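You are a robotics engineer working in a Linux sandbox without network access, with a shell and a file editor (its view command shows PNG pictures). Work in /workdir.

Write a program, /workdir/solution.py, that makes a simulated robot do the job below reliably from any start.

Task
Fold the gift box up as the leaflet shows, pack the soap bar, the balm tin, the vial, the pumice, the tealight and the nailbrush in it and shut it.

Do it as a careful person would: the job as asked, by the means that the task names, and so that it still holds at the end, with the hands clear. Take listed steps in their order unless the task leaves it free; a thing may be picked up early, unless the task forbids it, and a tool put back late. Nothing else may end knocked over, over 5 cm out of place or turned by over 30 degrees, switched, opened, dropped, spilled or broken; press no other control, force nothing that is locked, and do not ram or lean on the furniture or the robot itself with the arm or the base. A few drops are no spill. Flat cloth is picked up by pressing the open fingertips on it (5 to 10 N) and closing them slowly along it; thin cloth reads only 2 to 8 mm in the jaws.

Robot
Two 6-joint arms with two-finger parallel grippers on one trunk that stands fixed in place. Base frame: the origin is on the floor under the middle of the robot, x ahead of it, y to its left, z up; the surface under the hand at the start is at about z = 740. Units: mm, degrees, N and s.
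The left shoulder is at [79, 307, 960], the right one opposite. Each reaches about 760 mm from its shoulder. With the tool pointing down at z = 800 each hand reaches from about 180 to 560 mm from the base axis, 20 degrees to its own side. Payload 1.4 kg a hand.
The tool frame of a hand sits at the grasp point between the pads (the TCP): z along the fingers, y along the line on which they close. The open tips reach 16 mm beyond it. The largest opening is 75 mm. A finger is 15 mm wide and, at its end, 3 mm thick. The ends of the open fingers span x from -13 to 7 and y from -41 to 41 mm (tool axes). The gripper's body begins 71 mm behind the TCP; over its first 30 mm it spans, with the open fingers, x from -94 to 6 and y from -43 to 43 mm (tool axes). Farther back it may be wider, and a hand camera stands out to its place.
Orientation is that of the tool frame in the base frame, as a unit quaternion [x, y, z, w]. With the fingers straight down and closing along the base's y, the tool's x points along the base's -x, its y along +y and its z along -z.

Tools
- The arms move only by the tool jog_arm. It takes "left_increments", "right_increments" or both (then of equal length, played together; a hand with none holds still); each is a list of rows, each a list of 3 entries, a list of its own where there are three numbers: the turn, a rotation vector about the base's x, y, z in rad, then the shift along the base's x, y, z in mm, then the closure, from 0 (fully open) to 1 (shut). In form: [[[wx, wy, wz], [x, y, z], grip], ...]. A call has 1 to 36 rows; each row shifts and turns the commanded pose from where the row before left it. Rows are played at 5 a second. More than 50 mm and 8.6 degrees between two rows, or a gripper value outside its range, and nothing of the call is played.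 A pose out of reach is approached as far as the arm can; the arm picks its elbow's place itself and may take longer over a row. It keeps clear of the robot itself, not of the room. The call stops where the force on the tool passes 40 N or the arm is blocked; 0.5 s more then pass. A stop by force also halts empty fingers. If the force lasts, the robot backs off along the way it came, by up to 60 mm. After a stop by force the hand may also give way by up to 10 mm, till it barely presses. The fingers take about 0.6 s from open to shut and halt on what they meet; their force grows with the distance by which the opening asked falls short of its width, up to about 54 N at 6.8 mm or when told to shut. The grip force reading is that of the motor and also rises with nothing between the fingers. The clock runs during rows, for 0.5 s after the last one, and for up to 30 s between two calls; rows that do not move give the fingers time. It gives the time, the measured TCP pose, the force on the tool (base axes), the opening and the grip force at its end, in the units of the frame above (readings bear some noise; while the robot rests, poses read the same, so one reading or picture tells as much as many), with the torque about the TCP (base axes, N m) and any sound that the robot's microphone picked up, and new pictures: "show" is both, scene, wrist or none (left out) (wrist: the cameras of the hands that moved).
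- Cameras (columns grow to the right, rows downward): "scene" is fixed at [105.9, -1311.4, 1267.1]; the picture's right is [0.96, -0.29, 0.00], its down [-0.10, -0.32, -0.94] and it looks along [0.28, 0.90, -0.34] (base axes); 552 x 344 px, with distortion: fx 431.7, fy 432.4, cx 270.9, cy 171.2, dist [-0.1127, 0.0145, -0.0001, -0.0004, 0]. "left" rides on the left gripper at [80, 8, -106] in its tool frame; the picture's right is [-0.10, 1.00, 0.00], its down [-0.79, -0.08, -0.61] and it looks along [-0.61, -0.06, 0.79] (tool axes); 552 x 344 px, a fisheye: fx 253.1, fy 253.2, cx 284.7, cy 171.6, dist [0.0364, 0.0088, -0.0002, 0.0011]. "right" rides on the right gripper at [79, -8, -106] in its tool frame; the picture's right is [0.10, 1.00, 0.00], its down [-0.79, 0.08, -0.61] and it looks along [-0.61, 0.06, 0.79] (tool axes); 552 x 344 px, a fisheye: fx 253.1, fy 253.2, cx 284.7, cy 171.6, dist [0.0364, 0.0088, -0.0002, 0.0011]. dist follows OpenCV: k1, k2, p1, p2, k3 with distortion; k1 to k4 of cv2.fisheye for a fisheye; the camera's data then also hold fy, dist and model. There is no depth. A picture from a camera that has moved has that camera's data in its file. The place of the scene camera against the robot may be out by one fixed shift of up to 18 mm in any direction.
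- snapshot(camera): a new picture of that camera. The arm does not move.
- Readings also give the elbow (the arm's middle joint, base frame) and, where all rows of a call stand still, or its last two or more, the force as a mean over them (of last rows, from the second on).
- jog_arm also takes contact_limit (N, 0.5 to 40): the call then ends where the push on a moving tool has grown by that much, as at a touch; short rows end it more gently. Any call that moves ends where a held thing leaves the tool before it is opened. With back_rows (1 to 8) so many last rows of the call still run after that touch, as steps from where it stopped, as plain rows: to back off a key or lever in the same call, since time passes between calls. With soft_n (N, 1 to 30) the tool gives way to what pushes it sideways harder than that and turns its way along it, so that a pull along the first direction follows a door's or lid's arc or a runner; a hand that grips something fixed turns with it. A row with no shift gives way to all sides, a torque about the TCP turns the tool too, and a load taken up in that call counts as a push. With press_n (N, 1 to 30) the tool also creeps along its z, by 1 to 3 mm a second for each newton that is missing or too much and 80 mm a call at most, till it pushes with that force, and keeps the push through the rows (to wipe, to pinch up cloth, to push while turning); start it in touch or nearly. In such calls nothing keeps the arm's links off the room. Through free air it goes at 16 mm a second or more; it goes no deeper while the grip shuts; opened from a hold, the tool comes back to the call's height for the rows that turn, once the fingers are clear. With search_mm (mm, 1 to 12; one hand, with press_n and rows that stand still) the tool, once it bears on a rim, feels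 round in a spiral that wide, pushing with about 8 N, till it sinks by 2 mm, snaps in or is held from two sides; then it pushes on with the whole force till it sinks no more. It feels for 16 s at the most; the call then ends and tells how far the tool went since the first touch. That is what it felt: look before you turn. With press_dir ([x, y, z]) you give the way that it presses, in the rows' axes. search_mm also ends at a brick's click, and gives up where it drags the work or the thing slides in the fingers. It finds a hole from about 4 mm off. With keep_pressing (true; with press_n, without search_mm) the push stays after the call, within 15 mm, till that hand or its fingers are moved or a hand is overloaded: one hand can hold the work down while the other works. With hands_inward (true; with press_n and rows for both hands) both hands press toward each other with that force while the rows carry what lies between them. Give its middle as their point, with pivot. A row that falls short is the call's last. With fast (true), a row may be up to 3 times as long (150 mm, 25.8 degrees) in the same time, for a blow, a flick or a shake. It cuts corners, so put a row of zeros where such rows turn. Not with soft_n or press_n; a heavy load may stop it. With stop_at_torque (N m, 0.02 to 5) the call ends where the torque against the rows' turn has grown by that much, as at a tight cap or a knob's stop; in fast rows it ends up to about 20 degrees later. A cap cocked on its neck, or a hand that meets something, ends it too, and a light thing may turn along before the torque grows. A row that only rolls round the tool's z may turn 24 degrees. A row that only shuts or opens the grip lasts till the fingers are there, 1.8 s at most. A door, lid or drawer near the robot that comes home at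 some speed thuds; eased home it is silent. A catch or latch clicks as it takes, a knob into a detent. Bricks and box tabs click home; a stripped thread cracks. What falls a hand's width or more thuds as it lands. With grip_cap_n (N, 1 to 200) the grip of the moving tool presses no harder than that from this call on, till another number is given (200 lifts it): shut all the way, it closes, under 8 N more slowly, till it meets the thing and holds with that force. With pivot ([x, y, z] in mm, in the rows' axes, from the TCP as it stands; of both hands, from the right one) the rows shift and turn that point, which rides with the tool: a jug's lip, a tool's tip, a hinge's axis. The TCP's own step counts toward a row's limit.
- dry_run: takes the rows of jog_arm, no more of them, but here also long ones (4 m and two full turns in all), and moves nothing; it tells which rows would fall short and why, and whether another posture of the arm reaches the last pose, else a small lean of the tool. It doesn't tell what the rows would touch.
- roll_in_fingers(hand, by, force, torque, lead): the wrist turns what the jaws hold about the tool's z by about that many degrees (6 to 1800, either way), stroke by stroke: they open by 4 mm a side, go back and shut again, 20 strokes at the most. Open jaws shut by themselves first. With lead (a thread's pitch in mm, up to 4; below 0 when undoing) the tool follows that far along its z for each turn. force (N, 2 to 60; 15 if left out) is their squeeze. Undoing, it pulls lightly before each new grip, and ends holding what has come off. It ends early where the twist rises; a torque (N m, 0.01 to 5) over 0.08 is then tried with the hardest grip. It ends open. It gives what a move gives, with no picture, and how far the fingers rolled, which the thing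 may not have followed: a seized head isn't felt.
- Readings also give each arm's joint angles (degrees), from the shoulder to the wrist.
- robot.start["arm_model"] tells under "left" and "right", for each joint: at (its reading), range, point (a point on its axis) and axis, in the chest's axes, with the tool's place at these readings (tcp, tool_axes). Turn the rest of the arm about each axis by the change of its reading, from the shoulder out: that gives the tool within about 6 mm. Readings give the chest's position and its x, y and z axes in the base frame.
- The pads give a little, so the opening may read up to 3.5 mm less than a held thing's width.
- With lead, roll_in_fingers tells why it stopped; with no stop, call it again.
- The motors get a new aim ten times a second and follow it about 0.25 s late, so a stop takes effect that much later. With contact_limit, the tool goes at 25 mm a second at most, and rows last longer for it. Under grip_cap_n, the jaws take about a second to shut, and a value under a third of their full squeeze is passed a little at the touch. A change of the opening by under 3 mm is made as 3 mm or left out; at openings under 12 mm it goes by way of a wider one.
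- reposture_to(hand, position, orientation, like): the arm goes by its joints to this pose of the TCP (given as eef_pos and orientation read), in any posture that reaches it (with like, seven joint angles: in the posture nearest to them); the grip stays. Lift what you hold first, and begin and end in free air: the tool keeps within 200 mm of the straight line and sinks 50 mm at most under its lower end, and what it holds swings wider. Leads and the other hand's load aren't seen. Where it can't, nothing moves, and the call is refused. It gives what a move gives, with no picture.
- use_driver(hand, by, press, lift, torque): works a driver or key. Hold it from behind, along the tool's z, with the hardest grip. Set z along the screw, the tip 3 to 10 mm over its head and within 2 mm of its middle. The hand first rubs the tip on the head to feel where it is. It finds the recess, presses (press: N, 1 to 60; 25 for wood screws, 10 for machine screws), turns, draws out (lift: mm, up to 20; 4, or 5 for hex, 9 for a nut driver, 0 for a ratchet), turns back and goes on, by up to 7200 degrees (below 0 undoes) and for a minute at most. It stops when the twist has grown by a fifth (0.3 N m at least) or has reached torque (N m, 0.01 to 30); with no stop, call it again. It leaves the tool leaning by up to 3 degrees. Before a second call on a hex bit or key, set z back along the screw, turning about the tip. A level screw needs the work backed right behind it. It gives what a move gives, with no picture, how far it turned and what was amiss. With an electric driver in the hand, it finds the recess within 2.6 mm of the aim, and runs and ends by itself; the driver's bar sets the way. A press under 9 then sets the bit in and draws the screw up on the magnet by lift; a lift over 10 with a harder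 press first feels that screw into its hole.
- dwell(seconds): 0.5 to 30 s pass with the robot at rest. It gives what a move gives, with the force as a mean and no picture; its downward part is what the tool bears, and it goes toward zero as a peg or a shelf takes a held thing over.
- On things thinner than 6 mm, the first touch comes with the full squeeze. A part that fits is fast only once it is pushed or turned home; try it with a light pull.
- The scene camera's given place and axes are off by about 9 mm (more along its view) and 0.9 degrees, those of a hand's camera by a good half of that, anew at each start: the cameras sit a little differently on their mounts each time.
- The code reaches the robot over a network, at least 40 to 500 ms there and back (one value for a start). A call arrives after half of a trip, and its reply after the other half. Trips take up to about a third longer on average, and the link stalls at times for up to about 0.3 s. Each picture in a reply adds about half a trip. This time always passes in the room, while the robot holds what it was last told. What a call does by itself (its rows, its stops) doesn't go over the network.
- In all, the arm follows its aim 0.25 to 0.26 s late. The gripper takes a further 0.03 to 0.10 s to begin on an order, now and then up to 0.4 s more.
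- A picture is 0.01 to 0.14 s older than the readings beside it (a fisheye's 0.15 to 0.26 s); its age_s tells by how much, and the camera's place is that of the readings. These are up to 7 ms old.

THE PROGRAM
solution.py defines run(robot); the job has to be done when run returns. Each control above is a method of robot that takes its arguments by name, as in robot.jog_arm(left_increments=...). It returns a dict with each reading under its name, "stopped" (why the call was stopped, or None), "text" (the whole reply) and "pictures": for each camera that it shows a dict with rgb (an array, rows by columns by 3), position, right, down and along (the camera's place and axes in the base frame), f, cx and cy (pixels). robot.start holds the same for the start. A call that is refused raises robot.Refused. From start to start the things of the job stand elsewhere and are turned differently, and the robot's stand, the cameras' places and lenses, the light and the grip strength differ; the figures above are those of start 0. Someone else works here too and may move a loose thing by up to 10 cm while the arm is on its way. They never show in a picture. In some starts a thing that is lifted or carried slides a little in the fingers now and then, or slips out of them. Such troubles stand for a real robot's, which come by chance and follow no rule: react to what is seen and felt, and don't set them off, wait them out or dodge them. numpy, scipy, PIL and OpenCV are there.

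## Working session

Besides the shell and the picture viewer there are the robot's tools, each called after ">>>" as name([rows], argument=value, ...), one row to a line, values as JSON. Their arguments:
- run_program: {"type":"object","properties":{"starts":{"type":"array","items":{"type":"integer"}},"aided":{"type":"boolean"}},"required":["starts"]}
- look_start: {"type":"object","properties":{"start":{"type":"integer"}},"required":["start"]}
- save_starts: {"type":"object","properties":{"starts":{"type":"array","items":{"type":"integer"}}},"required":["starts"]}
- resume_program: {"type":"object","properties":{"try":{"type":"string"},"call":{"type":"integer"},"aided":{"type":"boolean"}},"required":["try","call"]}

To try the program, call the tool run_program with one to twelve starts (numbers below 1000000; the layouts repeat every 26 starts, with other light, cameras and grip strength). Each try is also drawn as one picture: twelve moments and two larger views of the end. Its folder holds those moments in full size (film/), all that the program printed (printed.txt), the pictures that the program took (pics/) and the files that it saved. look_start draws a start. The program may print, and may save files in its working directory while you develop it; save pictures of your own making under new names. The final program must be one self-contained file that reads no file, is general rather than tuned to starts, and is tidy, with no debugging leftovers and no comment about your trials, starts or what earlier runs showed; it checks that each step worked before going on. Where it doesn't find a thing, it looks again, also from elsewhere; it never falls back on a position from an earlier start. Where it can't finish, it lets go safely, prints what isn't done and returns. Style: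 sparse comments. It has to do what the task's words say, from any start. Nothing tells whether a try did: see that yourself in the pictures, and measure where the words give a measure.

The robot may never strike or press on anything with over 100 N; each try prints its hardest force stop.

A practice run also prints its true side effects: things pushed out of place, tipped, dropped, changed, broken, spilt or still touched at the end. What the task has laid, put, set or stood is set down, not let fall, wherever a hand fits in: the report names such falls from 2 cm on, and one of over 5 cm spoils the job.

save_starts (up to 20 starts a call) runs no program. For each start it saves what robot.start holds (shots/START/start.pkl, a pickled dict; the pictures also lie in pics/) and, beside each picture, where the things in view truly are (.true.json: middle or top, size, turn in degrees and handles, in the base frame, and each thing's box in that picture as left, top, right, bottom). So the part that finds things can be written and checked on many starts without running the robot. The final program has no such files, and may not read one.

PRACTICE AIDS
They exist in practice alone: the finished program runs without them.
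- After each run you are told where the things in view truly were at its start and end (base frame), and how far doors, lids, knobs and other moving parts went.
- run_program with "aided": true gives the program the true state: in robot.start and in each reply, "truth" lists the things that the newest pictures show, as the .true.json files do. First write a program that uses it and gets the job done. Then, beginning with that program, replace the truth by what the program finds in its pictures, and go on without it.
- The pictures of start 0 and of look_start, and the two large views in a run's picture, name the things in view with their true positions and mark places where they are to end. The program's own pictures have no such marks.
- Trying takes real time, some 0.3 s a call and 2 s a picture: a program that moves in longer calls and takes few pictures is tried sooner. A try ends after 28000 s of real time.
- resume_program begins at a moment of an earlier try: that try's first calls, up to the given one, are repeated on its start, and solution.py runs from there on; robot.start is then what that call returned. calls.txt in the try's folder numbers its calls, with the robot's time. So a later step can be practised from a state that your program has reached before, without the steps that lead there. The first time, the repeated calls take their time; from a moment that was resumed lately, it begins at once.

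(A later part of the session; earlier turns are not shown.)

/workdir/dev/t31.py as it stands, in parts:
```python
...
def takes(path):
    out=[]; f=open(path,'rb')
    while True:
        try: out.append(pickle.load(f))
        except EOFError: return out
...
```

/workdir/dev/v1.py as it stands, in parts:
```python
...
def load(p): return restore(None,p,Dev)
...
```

```bash
cd /workdir; cat > dev/t63.py <<'EOF'
import sys,glob,re; sys.path.insert(0,'/workdir/dev')
import numpy as np, pickle
np.set_printoptions(precision=1,suppress=True,linewidth=200)
def load_takes(p):
    out=[]
    with open(p,'rb') as f:
        while True:
            try: out.append(pickle.load(f))
            except EOFError: return out
for run in sorted(glob.glob('runs/07[89]_*')):
    T=load_takes(run+'/takes.pkl'); last={}
    for n,rec,r in T:
        for s in ('left','right'):
            q=np.array(r[s+'_joint angles'])[[0,1,3,4,5,6]]; g=rec[s][1]
            q0=last.get(s,q); last[s]=q
            if min(q[2],q0[2])<38 and np.abs(q-q0).max()>1.5:
                print(run[-12:],n,s[0],'from',q0[:4],'q',q[:4],'cmd-q',(g-q)[:4],'dp',rec[s][0][0]-r[s+'_eef_pos'],(r['stopped'] or '')[:30])
EOF
python dev/t63.py | head -120
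```

```text
078_start312 19 l from [68.6 50.1 64.7 63.4] q [39.8 65.2 36.9 78. ] cmd-q [-0.   0.6 -0.7  0.6] dp [-1.2  0.4 -2.1] 
078_start312 22 l from [39.9 65.2 36.8 77.9] q [37.2 67.1 34.8 46.4] cmd-q [-0.1  0.1  0.1 -0.3] dp [ 1.7  1.1 -0.6] 
078_start312 25 l from [37.2 67.1 34.8 46.4] q [25.8 51.  67.8 31.9] cmd-q [ 0.1 -0.3 -0.2  0.3] dp [ 0.2 -0.8  3.8] 
078_start315 429 r from [ 2.7 47.5 63.8 54.4] q [ 4.1 68.3 29.8 79.3] cmd-q [ 0.2 -0.6  1.9 -1. ] dp [-1.5  2.  -3. ] 
078_start315 432 r from [ 4.1 68.3 29.8 79.3] q [ 4.2 67.6 41.  68.9] cmd-q [ 0.2  0.1  0.8 -0.7] dp [-0.9  2.3 -4.5] 
078_start315 435 r from [ 4.4 69.1 44.9 63.4] q [ 4.3 68.7 28.1 81. ] cmd-q [ 0.  -0.1 -0.5  0.4] dp [0.6 0.4 3. ] 
078_start315 436 r from [ 4.3 68.7 28.1 81. ] q [41.6 40.4 79.5 53.7] cmd-q [ 0.2  0.6 -0.4  0.1] dp [-0.2  0.9 -2.5] 
078_start315 501 l from [-3.6 52.4 55.6 60.4] q [ 2.1 67.3 33.8 77.2] cmd-q [-0.1 -0.5  1.  -0.6] dp [-0.5  1.6  0. ] 
078_start315 504 l from [ 2.1 67.4 33.6 77.3] q [ 1.9 69.6 38.2 70. ] cmd-q [ 0.1 -0.2  1.4 -0.9] dp [-2.5  0.2 -4.5] 
078_start315 512 l from [ 2.8 69.9 38.2 70.7] q [ 1.2 68.7 31.3 78.2] cmd-q [-0.2 -2.7  3.3 -1.6] dp [-0.8  1.2  8.8] 
078_start315 513 l from [ 1.2 68.7 31.3 78.2] q [-3.3 54.5 52.2 62.3] cmd-q [-0.3 -1.   0.9 -0.4] dp [0.  1.9 3.6] 
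078_start315 516 l from [-3.3 54.5 52.2 62.3] q [ 1.5 65.2 37.3 73.2] cmd-q [ 0.1 -1.   2.6 -1.6] dp [-1.8 -0.3 -2.5] 
078_start315 519 l from [ 1.5 65.2 37.3 73.2] q [ 1.7 68.  41.8 66.2] cmd-q [ 0.1 -1.1  3.  -2. ] dp [-2.2  0.1 -3.1] 
078_start315 525 l from [ 1.7 68.3 48.1 59.3] q [ 1.8 67.1 33.  76.2] cmd-q [-0.3 -1.2  0.8 -0.4] dp [0.6 2.5 6.9] 
078_start315 526 l from [ 1.8 67.1 33.  76.2] q [ 43.8  19.  114.   34.5] cmd-q [ 0.2 -0.5  0.8 -0.5] dp [-2.9 -0.2 -0.4] 
078_start317 22 l from [24.3 59.8 52.8 78. ] q [41.9 68.2 32.5 49.7] cmd-q [ 0.  -0.3  1.2 -1. ] dp [ 0.3  0.  -2.4] 
078_start317 25 l from [41.9 68.2 32.5 49.7] q [28.7 57.1 56.7 39. ] cmd-q [-0.1 -0.3 -0.3  0.2] dp [ 0.8 -0.6  4.2] 
078_start319 483 l from [48.5 39.2 67.  68.7] q [-4.7 62.7 35.6 77.8] cmd-q [ 0.2  0.8 -2.1  1.5] dp [ 0.5 -2.1  2.3] 
078_start319 486 l from [-4.7 62.7 35.5 77.8] q [-8.2 50.8 62.4 66.5] cmd-q [-0.1 -0.1  0.1 -0.6] dp [2.2 2.  0.8] 
078_start320 300 l from [-11.6   0.1  90.3  74.5] q [ 2.5 78.4 34.8 63.9] cmd-q [-0.1  2.3 -4.3  2.7] dp [ 1.8  1.2 -1.1] 
078_start320 305 l from [ 2.5 78.5 34.8 63.9] q [ 3.8 83.8 32.7 59.4] cmd-q [-0.1  0.5 -0.4  0.3] dp [-0.4  0.8 -3. ] 
078_start320 307 l from [ 3.7 83.6 33.7 58.7] q [ 3.6 84.5 31.  60.5] cmd-q [-0.2  0.5 -0.8  0.8] dp [-0.3  1.9 -0.6] 
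078_start320 308 l from [ 3.6 84.5 31.  60.5] q [ 6.6 84.  35.9 52. ] cmd-q [ 0.1 -0.2 -0.9  0.6] dp [2.6 0.  3.2] 
078_start320 309 l from [ 6.6 84.  35.9 52. ] q [  9.3  30.6 111.4  25.6] cmd-q [ 0.5 -0.2  0.9  2.5] dp [-13.2  -0.7  -1.7] 
078_start321 279 l from [34.2 69.7 38.5 84.7] q [34.1 68.8 37.2 82.9] cmd-q [-0.1 -0.2  2.1 -0.6] dp [-6.2  2.2 -5.6] 
078_start321 280 l from [34.1 68.8 37.2 82.9] q [ 42.   37.1 106.7  17.9] cmd-q [-0.  -0.5  0.3 -0.1] dp [-1.4 -0.9  1.5] 
078_start321 552 l from [22.  35.6 73.8 60.1] q [21.  65.6 34.2 81.7] cmd-q [-0.1 -0.2  2.4 -1. ] dp [-3.4  2.7 -8.5] 
078_start321 555 l from [21.  65.5 34.8 81.7] q [21.  67.5 41.  73.5] cmd-q [ 0.1  1.3 -1.   0.4] dp [ 0.3 -0.2 -5.6] 
078_start321 567 l from [22.  36.8 71.7 60.8] q [21.2 65.9 33.7 80.9] cmd-q [-0.   0.7  0.6 -0.4] dp [-0.7  1.7 -7.4] 
078_start321 570 l from [21.2 65.9 35.2 80.3] q [21.1 68.1 40.2 72.5] cmd-q [ 0.   1.9 -2.7  1.3] dp [ 1.6  0.2 -5. ] 
078_start321 571 l from [21.1 68.1 40.2 72.5] q [21.1 70.1 37.5 73.9] cmd-q [ 0.1  1.4 -2.3  1.2] dp [ 0.4 -1.5 -2.1] 
078_start321 574 l from [21.1 70.3 36.  74.8] q [21.4 70.6 41.9 68.9] cmd-q [ 0.1  1.4 -0.8 -0.1] dp [-0.4 -0.8 -8.7] 
078_start321 582 l from [23.6 37.3 71.3 60.9] q [21.1 67.3 31.1 80.9] cmd-q [-0.   0.3  1.1 -0.7] dp [-1.1  1.2 -7.4] 
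078_start321 585 l from [21.1 67.3 31.6 80.9] q [21.2 70.1 36.2 73.1] cmd-q [ 0.1  2.  -3.1  1.4] dp [ 1.6 -0.9 -4.2] 
078_start321 586 l from [21.2 70.1 36.2 73.1] q [21.1 72.  33.7 74.6] cmd-q [ 0.3  1.6 -2.5  1.4] dp [-0.1 -1.9 -2.8] 
078_start321 587 l from [21.1 72.  33.7 74.6] q [21.4 73.1 31.8 76.1] cmd-q [ 0.2  0.3 -0.6  0. ] dp [ 1.1 -1.9 -0.4] 
078_start321 588 l from [21.4 73.1 31.8 76.1] q [21.4 71.  34.6 73.7] cmd-q [ 0.2  1.2 -2.2  1.2] dp [ 0.5 -0.9 -1.5] 
078_start321 589 l from [21.4 71.  34.6 73.7] q [21.5 72.  39.1 68.8] cmd-q [ 0.1  1.3 -1.5  0.4] dp [ 0.6 -1.  -4.6] 
078_start321 592 l from [21.5 72.7 37.7 69.5] q [21.5 71.6 33.3 75. ] cmd-q [ 0.3 -1.   0.9 -0.4] dp [ 0.  -1.8  4.4] 
078_start321 593 l from [21.5 71.6 33.3 75. ] q [19.3 65.4 35.2 79.1] cmd-q [-0.2 -0.1 -0.6  0.1] dp [2.1 1.4 3.2] 
078_start321 594 l from [19.3 65.4 35.2 79.1] q [23.2 38.4 69.1 62.1] cmd-q [ 0.5 -0.6  0.7 -0.7] dp [-1.2 -4.2  0.6] 
078_start325 60 r from [40.5 35.4 75.1 53.8] q [21.9 67.5 36.3 78.6] cmd-q [-0.4 -0.1  0.5 -0.1] dp [-1.  -3.  -0.7] 
078_start325 64 r from [21.6 67.5 36.2 78.5] q [22.1 70.1 44.2 68.3] cmd-q [ 0.1  0.1  0.5 -0.5] dp [-1.4  0.6 -3.4] 
078_start325 290 l from [-11.9  -0.1  90.   74.9] q [ 0.6 74.4 35.3 62.3] cmd-q [ 0.2  1.  -1.2  2. ] dp [-5.4 -2.1 -2.5] 
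078_start325 295 l from [ 0.7 74.6 35.6 63. ] q [ 1.9 77.7 38.  57.3] cmd-q [ 0.2  0.1  0.5 -0.6] dp [-1.2 -2.2 -3.3] 
078_start328 25 l from [38.4 46.8 73.1 27.6] q [21.6 66.9 35.3 69.4] cmd-q [-0.2  0.3 -0.4  0.5] dp [-0.4  1.1 -1.2] 
078_start328 28 l from [21.6 66.9 35.2 69.4] q [41.4 33.7 93.1 51.4] cmd-q [ 0.2 -0.8  0.6 -0.5] dp [0.2 0.  2.6] 
078_start328 378 l from [41.8 18.7 86.1 58. ] q [30.5 50.5 36.5 70. ] cmd-q [-0.3  0.1  0.3 -0.1] dp [ 0.   1.5 -2.6] 
078_start328 384 l from [30.4 50.6 36.4 70. ] q [30.4 47.5 53.4 56.5] cmd-q [-0.1 -0.8  0.9 -0.8] dp [0.5 0.6 3.1] 
078_start328 459 r from [ 0.3 47.1 64.8 55. ] q [-0.9 65.8 34.9 78. ] cmd-q [-0.2  1.5 -2.6  1.4] dp [ 0.7 -2.9 -1.6] 
078_start328 462 r from [-0.9 65.9 34.9 78. ] q [-1.1 64.5 45.8 67.7] cmd-q [-0.2  1.6 -1.9  0.9] dp [-0.  -3.  -5.6] 
078_start328 468 r from [-1.3 67.4 48.4 62.8] q [-1.1 64.7 36.2 78.2] cmd-q [-0.3  1.8 -4.6  2.7] dp [ 2.5 -2.7  4.2] 
078_start328 469 r from [-1.1 64.7 36.2 78.2] q [39.2 28.2 99.8 38.7] cmd-q [-0.2  0.5 -0.3  0. ] dp [ 1.4 -1.3 -1.9] 
078_start329 298 r from [40.8 20.8 84.2 63.3] q [ 2.3 77.4 27.8 76.9] cmd-q [ 0.  -1.4  2.3 -2.1] dp [2.5 1.  1.8] 
078_start329 303 r from [ 2.2 77.7 28.  76.8] q [ 3.8 78.5 33.6 67.2] cmd-q [ 0.2 -0.6  1.8 -1. ] dp [-3.4  1.6 -2.6] 
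078_start329 304 r from [ 3.8 78.5 33.6 67.2] q [ 3.8 77.4 37.2 65.6] cmd-q [ 0.2 -0.2 -0.3 -0. ] dp [1.9 1.4 3.6] 
078_start329 305 r from [ 3.8 77.4 37.2 65.6] q [ 3.7 77.9 34.2 67.1] cmd-q [ 0.2 -0.5  0.8 -0.7] dp [0.1 1.8 0.9] 
078_start329 307 r from [ 3.8 77.6 35.  66.5] q [ 5.6 78.3 36.5 62.5] cmd-q [ 1.4 -0.2  0.8 -1.8] dp [-0.3 13.  -1.3] 
078_start329 308 r from [ 5.6 78.3 36.5 62.5] q [ 10.1  23.2 109.8  37.5] cmd-q [0.6 0.3 1.6 4. ] dp [-27.3  -0.   -5.5] 
078_start329 511 l from [-12.7  46.7  65.3  53.2] q [-11.1  64.4  37.6  74.4] cmd-q [ 0.1 -0.1  0.5 -0.3] dp [ 0.1 -2.6 -1.2] 
078_start329 514 l from [-11.2  64.4  37.6  74.4] q [-11.2  65.5  44.9  66. ] cmd-q [ 0.2 -0.2  1.3 -0.9] dp [-0.4 -3.2 -3.9] 
078_start329 517 l from [-11.2  67.3  48.2  60.9] q [-11.2  64.8  34.9  77.1] cmd-q [ 0.2 -0.5  0.4 -0.4] dp [ 1.6 -2.3  2.2] 
078_start329 518 l from [-11.2  64.8  34.9  77.1] q [47.2 32.5 93.1 47.9] cmd-q [ 0.2 -0.1 -0.9  0.6] dp [ 2.4 -2.1  3.8] 
078_start330 304 l from [-11.8  -0.1  89.9  75. ] q [ 1.2 77.1 31.6 67.6] cmd-q [ 0.1  0.9 -1.7  1.4] dp [-0.8 -1.8  0.4] 
078_start330 305 l from [ 1.2 77.1 31.6 67.6] q [ 1.2 78.1 29.3 68.6] cmd-q [ 0.1 -0.1  0.6  0.4] dp [-3.8 -2.  -0.9] 
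078_start330 309 l from [ 1.2 78.1 29.3 68.6] q [ 2.4 80.1 34.2 61.4] cmd-q [ 0.3  0.5 -0.3  0.1] dp [-1.3 -2.4 -2.4] 
078_start330 310 l from [ 2.4 80.1 34.2 61.4] q [ 5.4 80.9 35.5 56.7] cmd-q [ 0.3 -0.8  0.8 -0.8] dp [ 1.5 -2.5  2.5] 
078_start330 311 l from [ 5.4 80.9 35.5 56.7] q [  7.7  27.  108.8  34.7] cmd-q [0.4 0.1 0.7 2.1] dp [-12.3  -0.8  -2.6] 
078_start330 390 l from [29.8 49.8 37.7 68.9] q [29.8 48.  52.4 56.6] cmd-q [-0.  -0.6  0.6 -0.7] dp [ 0.7 -0.6  3.3] 
078_start330 453 r from [-5.1 46.  66.7 53.4] q [-5.9 66.  34.8 73.5] cmd-q [-0.4 -0.8  1.8 -0.9] dp [-2.5 -3.7 -1.8] 
078_start330 456 r from [-6.  65.9 34.8 73.4] q [-6.3 64.9 46.3 62.9] cmd-q [-0.3  0.3  0.4 -0.4] dp [-1.4 -1.9 -3.8] 
078_start330 459 r from [-6.5 66.9 49.2 57.9] q [-6.4 63.9 37.9 72.9] cmd-q [-0.2  0.4 -2.3  1.3] dp [ 2.9 -1.7  7.1] 
078_start330 460 r from [-6.4 63.9 37.9 72.9] q [ 39.2  27.8 100.   37.7] cmd-q [ 0.   0.4  0.1 -0.1] dp [-0.8 -0.5 -2.3] 
078_start334 301 l from [-12.   -0.1  89.7  75.5] q [ 3.6 73.  34.7 66.2] cmd-q [ 0.  -0.1  0.6 -0.3] dp [-0.8 -0.2 -1.5] 
078_start334 306 l from [ 3.6 73.  34.5 66.2] q [ 4.8 74.6 39.5 58.6] cmd-q [ 0.2  0.4  0.8 -0.6] dp [-2.5 -1.1 -6. ] 
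078_start334 428 r from [47.3 39.5 67.1 69.7] q [-18.2  63.2  34.5  80.4] cmd-q [-0.3 -0.4  0.8 -0.8] dp [ 0.6 -2.7 -0.2] 
078_start334 431 r from [-18.3  63.2  33.8  80.3] q [-14.   50.1  64.6  57.6] cmd-q [ 0.1 -0.9  1.1 -0.7] dp [-0.3  1.7  2.1] 
078_start334 497 l from [47.7 40.3 66.8 69.8] q [11.3 62.6 36.  63.9] cmd-q [-0.1  0.7 -1.5  0.5] dp [ 2.4 -0.1  0.7] 
078_start334 500 l from [11.3 62.6 35.9 63.9] q [ 9.3 65.4 37.6 58.5] cmd-q [-0.3 -1.5  1.6 -1. ] dp [1.8 3.  6.6] 
078_start334 503 l from [ 9.1 65.3 37.6 58.4] q [ 9.2 65.8 44.8 50. ] cmd-q [-0.2 -0.2  0.6 -0.5] dp [ 0.1  2.4 -1.4] 
078_start334 507 l from [ 9.1 67.8 46.9 45.9] q [ 9.1 66.6 31.  62.8] cmd-q [-0.1 -1.1  2.3 -1.1] dp [-1.3  0.8 -0.8] 
078_start334 508 l from [ 9.1 66.6 31.  62.8] q [ 37.9  20.5 111.1  25.2] cmd-q [-0.3 -0.8  0.4 -0.5] dp [1.7 0.  3.6] 
078_start336 351 r from [-12.   -0.2  89.7  75.2] q [29.2 55.3 34.9 71.2] cmd-q [ 0.3  0.4 -0.3 -0.1] dp [ 0.2  1.9 -2.1] 
078_start336 356 r from [29.2 55.3 34.9 71.1] q [29.3 52.8 50.9 58. ] cmd-q [ 0.2 -0.4  0.3 -0.3] dp [-0.4  1.   2.4] 
079_start344 282 r from [40.5 19.6 85.5 59.7] q [ 1.7 74.5 32.3 71. ] cmd-q [ 0.1  0.4 -0.5  0.3] dp [-1.   2.  -1.1] 
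079_start344 287 r from [ 1.7 74.5 32.2 71. ] q [ 3.3 76.1 37.6 62.6] cmd-q [ 0.2  0.7 -0.5  0.2] dp [-1.5  1.4 -4. ] 
079_start344 288 r from [ 3.3 76.1 37.6 62.6] q [ 5.4 76.9 38.8 58.4] cmd-q [ 1.1 -0.1 -0.  -0.8] dp [0.3 9.8 0.7] 
079_start344 477 l from [47.5 40.4 66.9 73.7] q [-6.8 59.6 31.  76.6] cmd-q [ 0.  -0.3  1.1 -0.7] dp [ 0.2 -0.7 -2.8] 
079_start344 480 l from [-6.9 59.5 31.  76.6] q [-3.1 61.6 45.8 46.8] cmd-q [ 0.3  0.5  0.7 -0.8] dp [-0.4 -2.1 -6.7] 
079_start348 25 l from [37.8 50.8 65.9 30.5] q [26.4 64.7 36.1 63.8] cmd-q [-0.1  0.4 -1.1  0.7] dp [0.7 0.3 2. ] 
079_start348 28 l from [26.4 64.7 36.4 63.8] q [40.7 36.7 88.3 52.5] cmd-q [ 0.3 -0.7  0.2 -0.3] dp [ 0.8 -1.6  3.6] 
079_start348 270 r from [40.7 17.4 87.9 56.9] q [-0.4 76.6 33.4 69.1] cmd-q [-0.1  1.1 -3.3  1.6] dp [ 4.3 -0.4  5.2] 
079_start348 275 r from [-0.3 76.6 32.3 69.2] q [ 0.9 78.3 37.  61.2] cmd-q [ 0.2  1.5 -2.   1.2] dp [-1.3  1.7 -3.8] 
079_start348 276 r from [ 0.9 78.3 37.  61.2] q [ 4.  79.3 38.6 56.4] cmd-q [ 0.1 -0.3 -0.4 -0.1] dp [2.4 1.1 3.9] 
079_start349 19 l from [60.7 41.  81.3 57.8] q [34.1 64.8 36.6 79.7] cmd-q [ 0.   0.9 -1.1  0.5] dp [-1.  -0.5 -3.1] 
079_start349 22 l from [34.2 64.7 36.6 79.5] q [37.5 63.2 33.  52.8] cmd-q [ 0.   0.1 -0.2 -0.2] dp [ 0.7 -0.7 -0.2] 
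079_start349 25 l from [37.5 63.1 33.1 52.8] q [24.9 68.9 33.4 49.2] cmd-q [-0.   0.3 -0.4  0.1] dp [-0.1 -0.7 -0.6] 
079_start349 28 l from [24.9 68.9 33.4 49.2] q [33.6 54.1 58.  68. ] cmd-q [ 0.1 -0.5 -0.2  0.4] dp [ 0.3 -0.7  3.8] 
079_start349 310 r from [41.  18.7 85.9 57.5] q [-0.1 76.3 33.4 67.9] cmd-q [-0.   0.3 -1.4  0.9] dp [1.3 0.3 3.4] 
079_start349 315 r from [-0.1 76.3 32.7 68. ] q [ 1.4 78.4 37.2 60. ] cmd-q [ 0.1  0.6 -0.6  0.5] dp [-2.1  0.8 -2.5] 
079_start349 316 r from [ 1.4 78.4 37.2 60. ] q [ 4.3 78.3 40.8 53.8] cmd-q [ 0.2  0.2 -1.7  1. ] dp [2.7 1.9 3.8] 
079_start350 44 r from [29.1 48.4 71.4 36.3] q [13.9 67.9 34.2 74.2] cmd-q [-0.1 -1.1  0.6 -0.8] dp [ 3.3 -0.2  7. ] 
079_start350 47 r from [13.9 67.9 34.7 73.8] q [23.5 31.8 99.2 56.9] cmd-q [ 0.1 -0.2 -1.6  0.2] dp [9.  3.6 7.3] 
079_start350 65 r from [-10.1  43.4  67.8  75.7] q [-7.3 64.1 33.5 76.4] cmd-q [ 0.1 -0.7 -1.1 -0.1] dp [ 6.   0.2 11. ] 
079_start350 68 l from [ 7.5 20.1 93.9 66.4] q [55.5 69.1 35.3 30.3] cmd-q [ 0.1 -0.4  1.4 -1.3] dp [-0.3 -0.6 -1.9] 
079_start350 71 l from [55.5 69.1 35.3 30.3] q [-12.1  -0.2  89.8  75.2] cmd-q [-0.1 -0.1  0.5  0. ] dp [-1.8 -0.7 -1.6] 
079_start350 72 r from [-7.2 63.2 34.2 75.6] q [10.8 42.6 68.9 75.1] cmd-q [-0.   0.9 -1.8  1.1] dp [ 2.6 -0.4  1.6] 
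079_start350 446 r from [-7.  61.8 39.3 70.7] q [-3.9 68.9 31.1 71.5] cmd-q [ 0.1 -1.7  3.1 -2.3] dp [ 1.2 -0.4  1.8] 
079_start350 447 r from [-3.9 68.9 31.1 71.5] q [-3.9 67.4 34.  69.5] cmd-q [ 0.1 -0.2  0.2 -0.3] dp [ 0.7 -0.   1.2] 
079_start350 449 r from [-3.9 67.4 34.  69.5] q [-4.4 70.5 37.4 63.2] cmd-q [-0.2  0.4 -0.4 -0.1] dp [ 0.1 -1.3 -1.4] 
079_start350 450 r from [-4.4 70.5 37.4 63.2] q [-4.4 71.3 35.3 64.2] cmd-q [-0.2 -0.3  1.1 -0.9] dp [-0.7 -0.8 -1.4] 
079_start350 451 r from [-4.4 71.3 35.3 64.2] q [-4.4 71.5 40.7 58.5] cmd-q [-0.1  0.9 -0.1 -0.4] dp [-0.9 -0.2 -7.2] 
079_start350 453 r from [-4.4 71.4 41.1 58.1] q [-4.5 73.  29.1 72. ] cmd-q [-0.1 -1.9 -0.5 -0.8] dp [10.3 -1.2 19.7] 
079_start350 454 r from [-4.5 73.  29.1 72. ] q [ 35.9  22.9 112.2  32.3] cmd-q [ 0.2  0.1 -3.8  1.4] dp [13.9 11.6 15.3] stopped in row 13 (right hand)
079_start353 44 r from [28.  51.1 65.4 33.1] q [18.3 63.5 36.8 66. ] cmd-q [-0.2  0.5 -0.2  0.3] dp [-0.5 -0.7 -2.8] 
079_start353 47 r from [18.3 63.5 36.8 66. ] q [26.3 34.7 92.  53.5] cmd-q [ 0.  -0.6  0.4 -0.4] dp [0.7 0.3 2.2] 
079_start358 22 l from [44.7 57.5 50.2 70.8] q [38.9 65.8 36.7 44.2] cmd-q [-0.   0.2  0.4 -0.4] dp [ 1.1  1.8 -3.7] 
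079_start358 25 l from [38.9 65.8 36.7 44.2] q [27.9 49.6 69.9 30. ] cmd-q [ 0.1 -0.  -0.5  0.3] dp [ 0.7 -1.5  3.1] 
079_start358 418 r from [-20.9  57.6  45.5  62.8] q [-18.   66.   35.6  68.6] cmd-q [ 0.1 -0.3  0.4  0.1] dp [-0.4  1.8  1.1] 
079_start358 421 r from [-18.   66.1  35.9  68.6] q [-18.1  65.6  45.8  58.5] cmd-q [ 0.1  0.3 -0.3  0.4] dp [-1.3  1.9 -2.8] 
```

```bash
cd /workdir; wc -l src/*.py dev/devtools.py; cat src/a_geom.py src/b_arm.py
```

```text
   110 src/a_geom.py
   120 src/b_arm.py
    78 src/c_box.py
   248 src/d_see.py
   183 src/e_cell.py
   394 src/f_moves.py
   150 src/g_look.py
   182 src/g_survey.py
   554 src/h_fold.py
   135 src/i_pack.py
   135 src/j_job.py
    12 src/z_run.py
   152 dev/devtools.py
  2453 total
import re
from collections import namedtuple
from contextlib import suppress
from copy import copy
from functools import lru_cache, partial
from itertools import chain, islice

import cv2
import numpy as np
from scipy import ndimage
from scipy.spatial.distance import cdist
from scipy.spatial.transform import Rotation

# ---------------------------------------------------------------- geometry

TABLE = 740.0
DOWN = np.diag([-1.0, 1.0, -1.0])
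HANDS = ("left", "right")


class Trouble(Exception):
    """A step that could not be done."""


def vec(*a):
    return np.array(a, float)


def unit(v):
    return v / (np.linalg.norm(v, axis=-1, keepdims=True) + 1e-12)


def skew(a):
    return np.array([[0, -a[2], a[1]], [a[2], 0, -a[0]], [-a[1], a[0], 0]])


def turn(axis, deg):
    k, t = skew(axis), np.radians(deg)
    return np.eye(3) + np.sin(t) * k + (1 - np.cos(t)) * k @ k


def spin(v):
    """Rotation matrix of a rotation vector in degrees."""
    n = np.linalg.norm(v)
    return turn(v / n, n) if n > 1e-9 else np.eye(3)


def spin_of(R):
    return np.degrees(Rotation.from_matrix(R).as_rotvec())


def rx(deg):
    return turn((1, 0, 0), deg)


def ry(deg):
    return turn((0, 1, 0), deg)


def rz(deg):
    return turn((0, 0, 1), deg)


def sin(deg):
    return np.sin(np.radians(deg))


def cos(deg):
    return np.cos(np.radians(deg))


def heading(v):
    return np.degrees(np.arctan2(v[1], v[0]))


def wrap(deg, period=360):
    return (deg + period / 2) % period - period / 2


def slopes(f, x, step=1e-3):
    y = f(x)
    return np.array([(f(x + step * e) - y) / step for e in np.eye(len(x))]).T


def sample(img, uv):
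    return ndimage.map_coordinates(img, [uv[..., 1], uv[..., 0]], order=1, mode="nearest")


class Picture:
    """A hand camera's picture with its fisheye lens; points are given in the camera's axes."""

    def __init__(self, data, rgb, white):
        self.rgb, self.white = rgb, white
        self.k = np.asarray(data["dist"], float)
        self.f = vec(data["f"], data["fy"])
        self.c = vec(data["cx"], data["cy"])
        self.size = vec(*self.rgb.shape[1::-1])

    def stretch(self, t):
        k = self.k
        return 1 + t ** 2 * (k[0] + t ** 2 * (k[1] + t ** 2 * (k[2] + t ** 2 * k[3])))

    def pixels(self, X):
        r = np.hypot(X[..., 0], X[..., 1]) + 1e-9
        t = np.arctan2(r, X[..., 2])
        return X[..., :2] * (t * self.stretch(t) / r)[..., None] * self.f + self.c

    def holds(self, uv, rim=4):
        inside = np.all((uv > rim) & (uv < self.size - 1 - rim), axis=-1)
        return inside & (np.linalg.norm(uv - self.c, axis=-1) < 285 - rim)


# ---------------------------------------------------------------- arms

WORK = vec(380, 0, TABLE)
# What differs between an arm's readings and its true pose: joint zeros, sag of the wrist,
# turn and shift of its foot, turn and shift of its camera.
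ARM_SPREAD = np.r_[0.5, 1.2, 1.2, 3.5, 1.5, 3.0, 0.1, 0.2, [0.9] * 3, [9.0] * 3, [0.4] * 3, [6.0] * 3]
BACKLASH = vec(0.1, 0, 0, 0, 0.07, 0.04)
FRICTION = vec(0.15, 0.3, 0.25, 0.25, 0.28, 0.2)
STIFFNESS = vec(80, 80, 80, 10, 10, 10)
# An arm that trails its command by much more than this counts as blocked.
LONGEST_LEAD, LONGEST_WRIST_LEAD = 88, vec(7.4, 8.4)


class Arm:
    def __init__(self, name, start):
        model, chest = start["arm_model"][name], np.array(start["chest position"])
        self.name, self.side = name, 1 if name == "left" else -1
        self.used = [i for i, a in enumerate(model["axis"]) if np.linalg.norm(a) > 0.5]
        self.zero = np.array(model["at"])[self.used]
        self.low, self.high = np.array(model["range"])[self.used].T
        self.points = np.array(model["point"])[self.used] + chest
        self.axes = unit(np.array(model["axis"])[self.used])
        self.p0 = np.array(start[name + "_eef_pos"], float)
        self.R0 = Rotation.from_matrix(np.array(model["tool_axes"]).T).as_matrix()
        self.cross = [(skew(a), skew(a) @ skew(a)) for a in self.axes]
        along = unit(vec(-0.6093, -0.0596 * self.side, 0.7907))
        right = unit(np.cross(np.cross(along, vec(-0.0975 * self.side, 0.9952, 0)), along))
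        self.mount = vec(79.7, 7.8 * self.side, -106.5), np.array([right, np.cross(along, right), along]).T
        self.errors = np.zeros(len(ARM_SPREAD))
        self.q, self.trend = self.zero.copy(), np.zeros(6)
        self.goal, self.trim, self.bias = self.q.copy(), np.zeros(6), np.zeros(6)
        self.sent = self.chain(self.q)[:2]
        self.grip, self.width, self.exit, self.hold, self.load = 0.0, 75.0, [], None, np.zeros((0, 4))

    def chain(self, q):
        """Tool pose, joint points and joint axes as the readings have them."""
        R, t, points, axes = np.eye(3), np.zeros(3), np.zeros((6, 3)), np.zeros((6, 3))
        angles = np.radians(q - self.zero)
        for j, (k, kk) in enumerate(self.cross):
            points[j], axes[j] = R @ self.points[j] + t, R @ self.axes[j]
            R = R @ (np.eye(3) + np.sin(angles[j]) * k + (1 - np.cos(angles[j])) * kk)
            t = points[j] - R @ self.points[j]
        return R @ self.p0 + t, R @ self.R0, points, axes

    def true_chain(self, q, errors=None):
        e = self.errors if errors is None else errors
        p, R, points, axes = self.chain(q)
        lever = p + R @ (-40, 0, -100) - points[3:5]
        load = 0.011 * (lever[:, 0] * axes[3:5, 1] - lever[:, 1] * axes[3:5, 0])
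        q = q + e[:6]
        q[3:5] += (0.2 + e[6:8]) * load
        p, R, points, axes = self.chain(q)
        Q = spin(e[8:11])
        shift = WORK - Q @ WORK + e[11:14]
        return Q @ p + shift, Q @ R, points @ Q.T + shift, axes @ Q.T

    def pose(self, errors=None, q=None):
        return self.true_chain(self.q - BACKLASH * self.trend if q is None else q, errors)[:2]

    def camera_on_tool(self, e):
        return self.mount[0] + e[3:], spin(e[:3]) @ self.mount[1]

    def camera(self, errors=None, q=None):
        e = self.errors if errors is None else errors
        (p, R), (mp, mR) = self.pose(e, q), self.camera_on_tool(e[14:])
        return p + R @ mp, R @ mR

    def room(self, q):
        return min((q - self.low).min(), (self.high - q).min(), q[2] - 24, 65 - abs(q[4] - 90))

    def solve(self, p, R, q=None, chain=None):
        """Joint angles for a true pose and their least distance from a limit (below 0: no reach)."""
        if q is None:
            out = heading(p - self.points[0])
            roll = wrap(heading(-R[:, 0]) - out)
            q = vec(out * self.axes[0][2], 30, 95, 35, 90, 0)
            q[5] = np.clip(roll * np.sign(self.chain(q)[3][5, 2]), -110, 110)
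        for _ in range(30):
            pp, RR, points, axes = (chain or self.true_chain)(q)
            miss = np.r_[p - pp, 3.5 * spin_of(R @ RR.T)]
            if miss @ miss < 0.01:
                return q, self.room(q)
            J = np.vstack([np.radians(np.cross(axes, pp - points)).T, 3.5 * axes.T])
            step = J.T @ np.linalg.solve(J @ J.T + 0.01 * np.eye(6), miss)
            q = q + step * min(1, 25 / np.abs(step).max())
        return q, -100.0

    def strain(self, q, point, push):
        """How far the joints' aims must lead for a point of the tool to push with that force."""
        p, R, points, axes = self.true_chain(q)
        levers = np.cross(axes, p + R @ point - points)
        lead = levers @ push / 1000 / STIFFNESS
        return np.degrees(lead) / max(1, np.linalg.norm(lead @ levers) / LONGEST_LEAD, *np.degrees(abs(lead[3:5])) / LONGEST_WRIST_LEAD)

    def pushing(self, point):
        """The force that the joints' lag tells at a point of the tool."""
        p, R, points, axes = self.true_chain(self.q)
        torque = np.radians(self.goal + self.bias + self.trim - FRICTION * self.trend - self.q) * STIFFNESS
        weight = 1 / (FRICTION * STIFFNESS)
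        return np.linalg.lstsq(weight[:, None] * np.cross(axes, p + R @ point - points) / 1000, weight * torque, rcond=None)[0]

    def row_to(self, q, grip, bias):
        """The row that leads on to joint angles, ahead of them by the bias and by what friction holds back."""
        self.trim = np.clip(self.trim + q - self.goal, np.minimum(self.trim, -FRICTION), np.maximum(self.trim, FRICTION))
        self.goal, self.grip, self.bias = q, grip, bias
        p, R = self.chain(q + self.trim + bias)[:2]
        w, shift = spin_of(R @ self.sent[1].T), p - self.sent[0]
        w, shift = np.array([w, shift]) / max(1, np.linalg.norm(w) / 8.5, np.linalg.norm(shift) / 49)
        self.sent = self.sent[0] + shift, spin(w) @ self.sent[1]
        return [np.radians(w).tolist(), shift.tolist(), float(grip)]

    def read(self, reply):
        q = np.array(reply[self.name + "_joint angles"], float)[self.used]
        p, _, points, axes = self.chain(q)
        J = np.radians(np.cross(axes, p - points)).T
        q = q + J.T @ np.linalg.solve(J @ J.T + 25 * np.eye(3), np.array(reply[self.name + "_eef_pos"]) - p)
        self.trend = np.clip(self.trend + (q - self.q) / 0.15, -1, 1)
        self.q, self.width = q, reply[self.name + "_grip_width"]
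```

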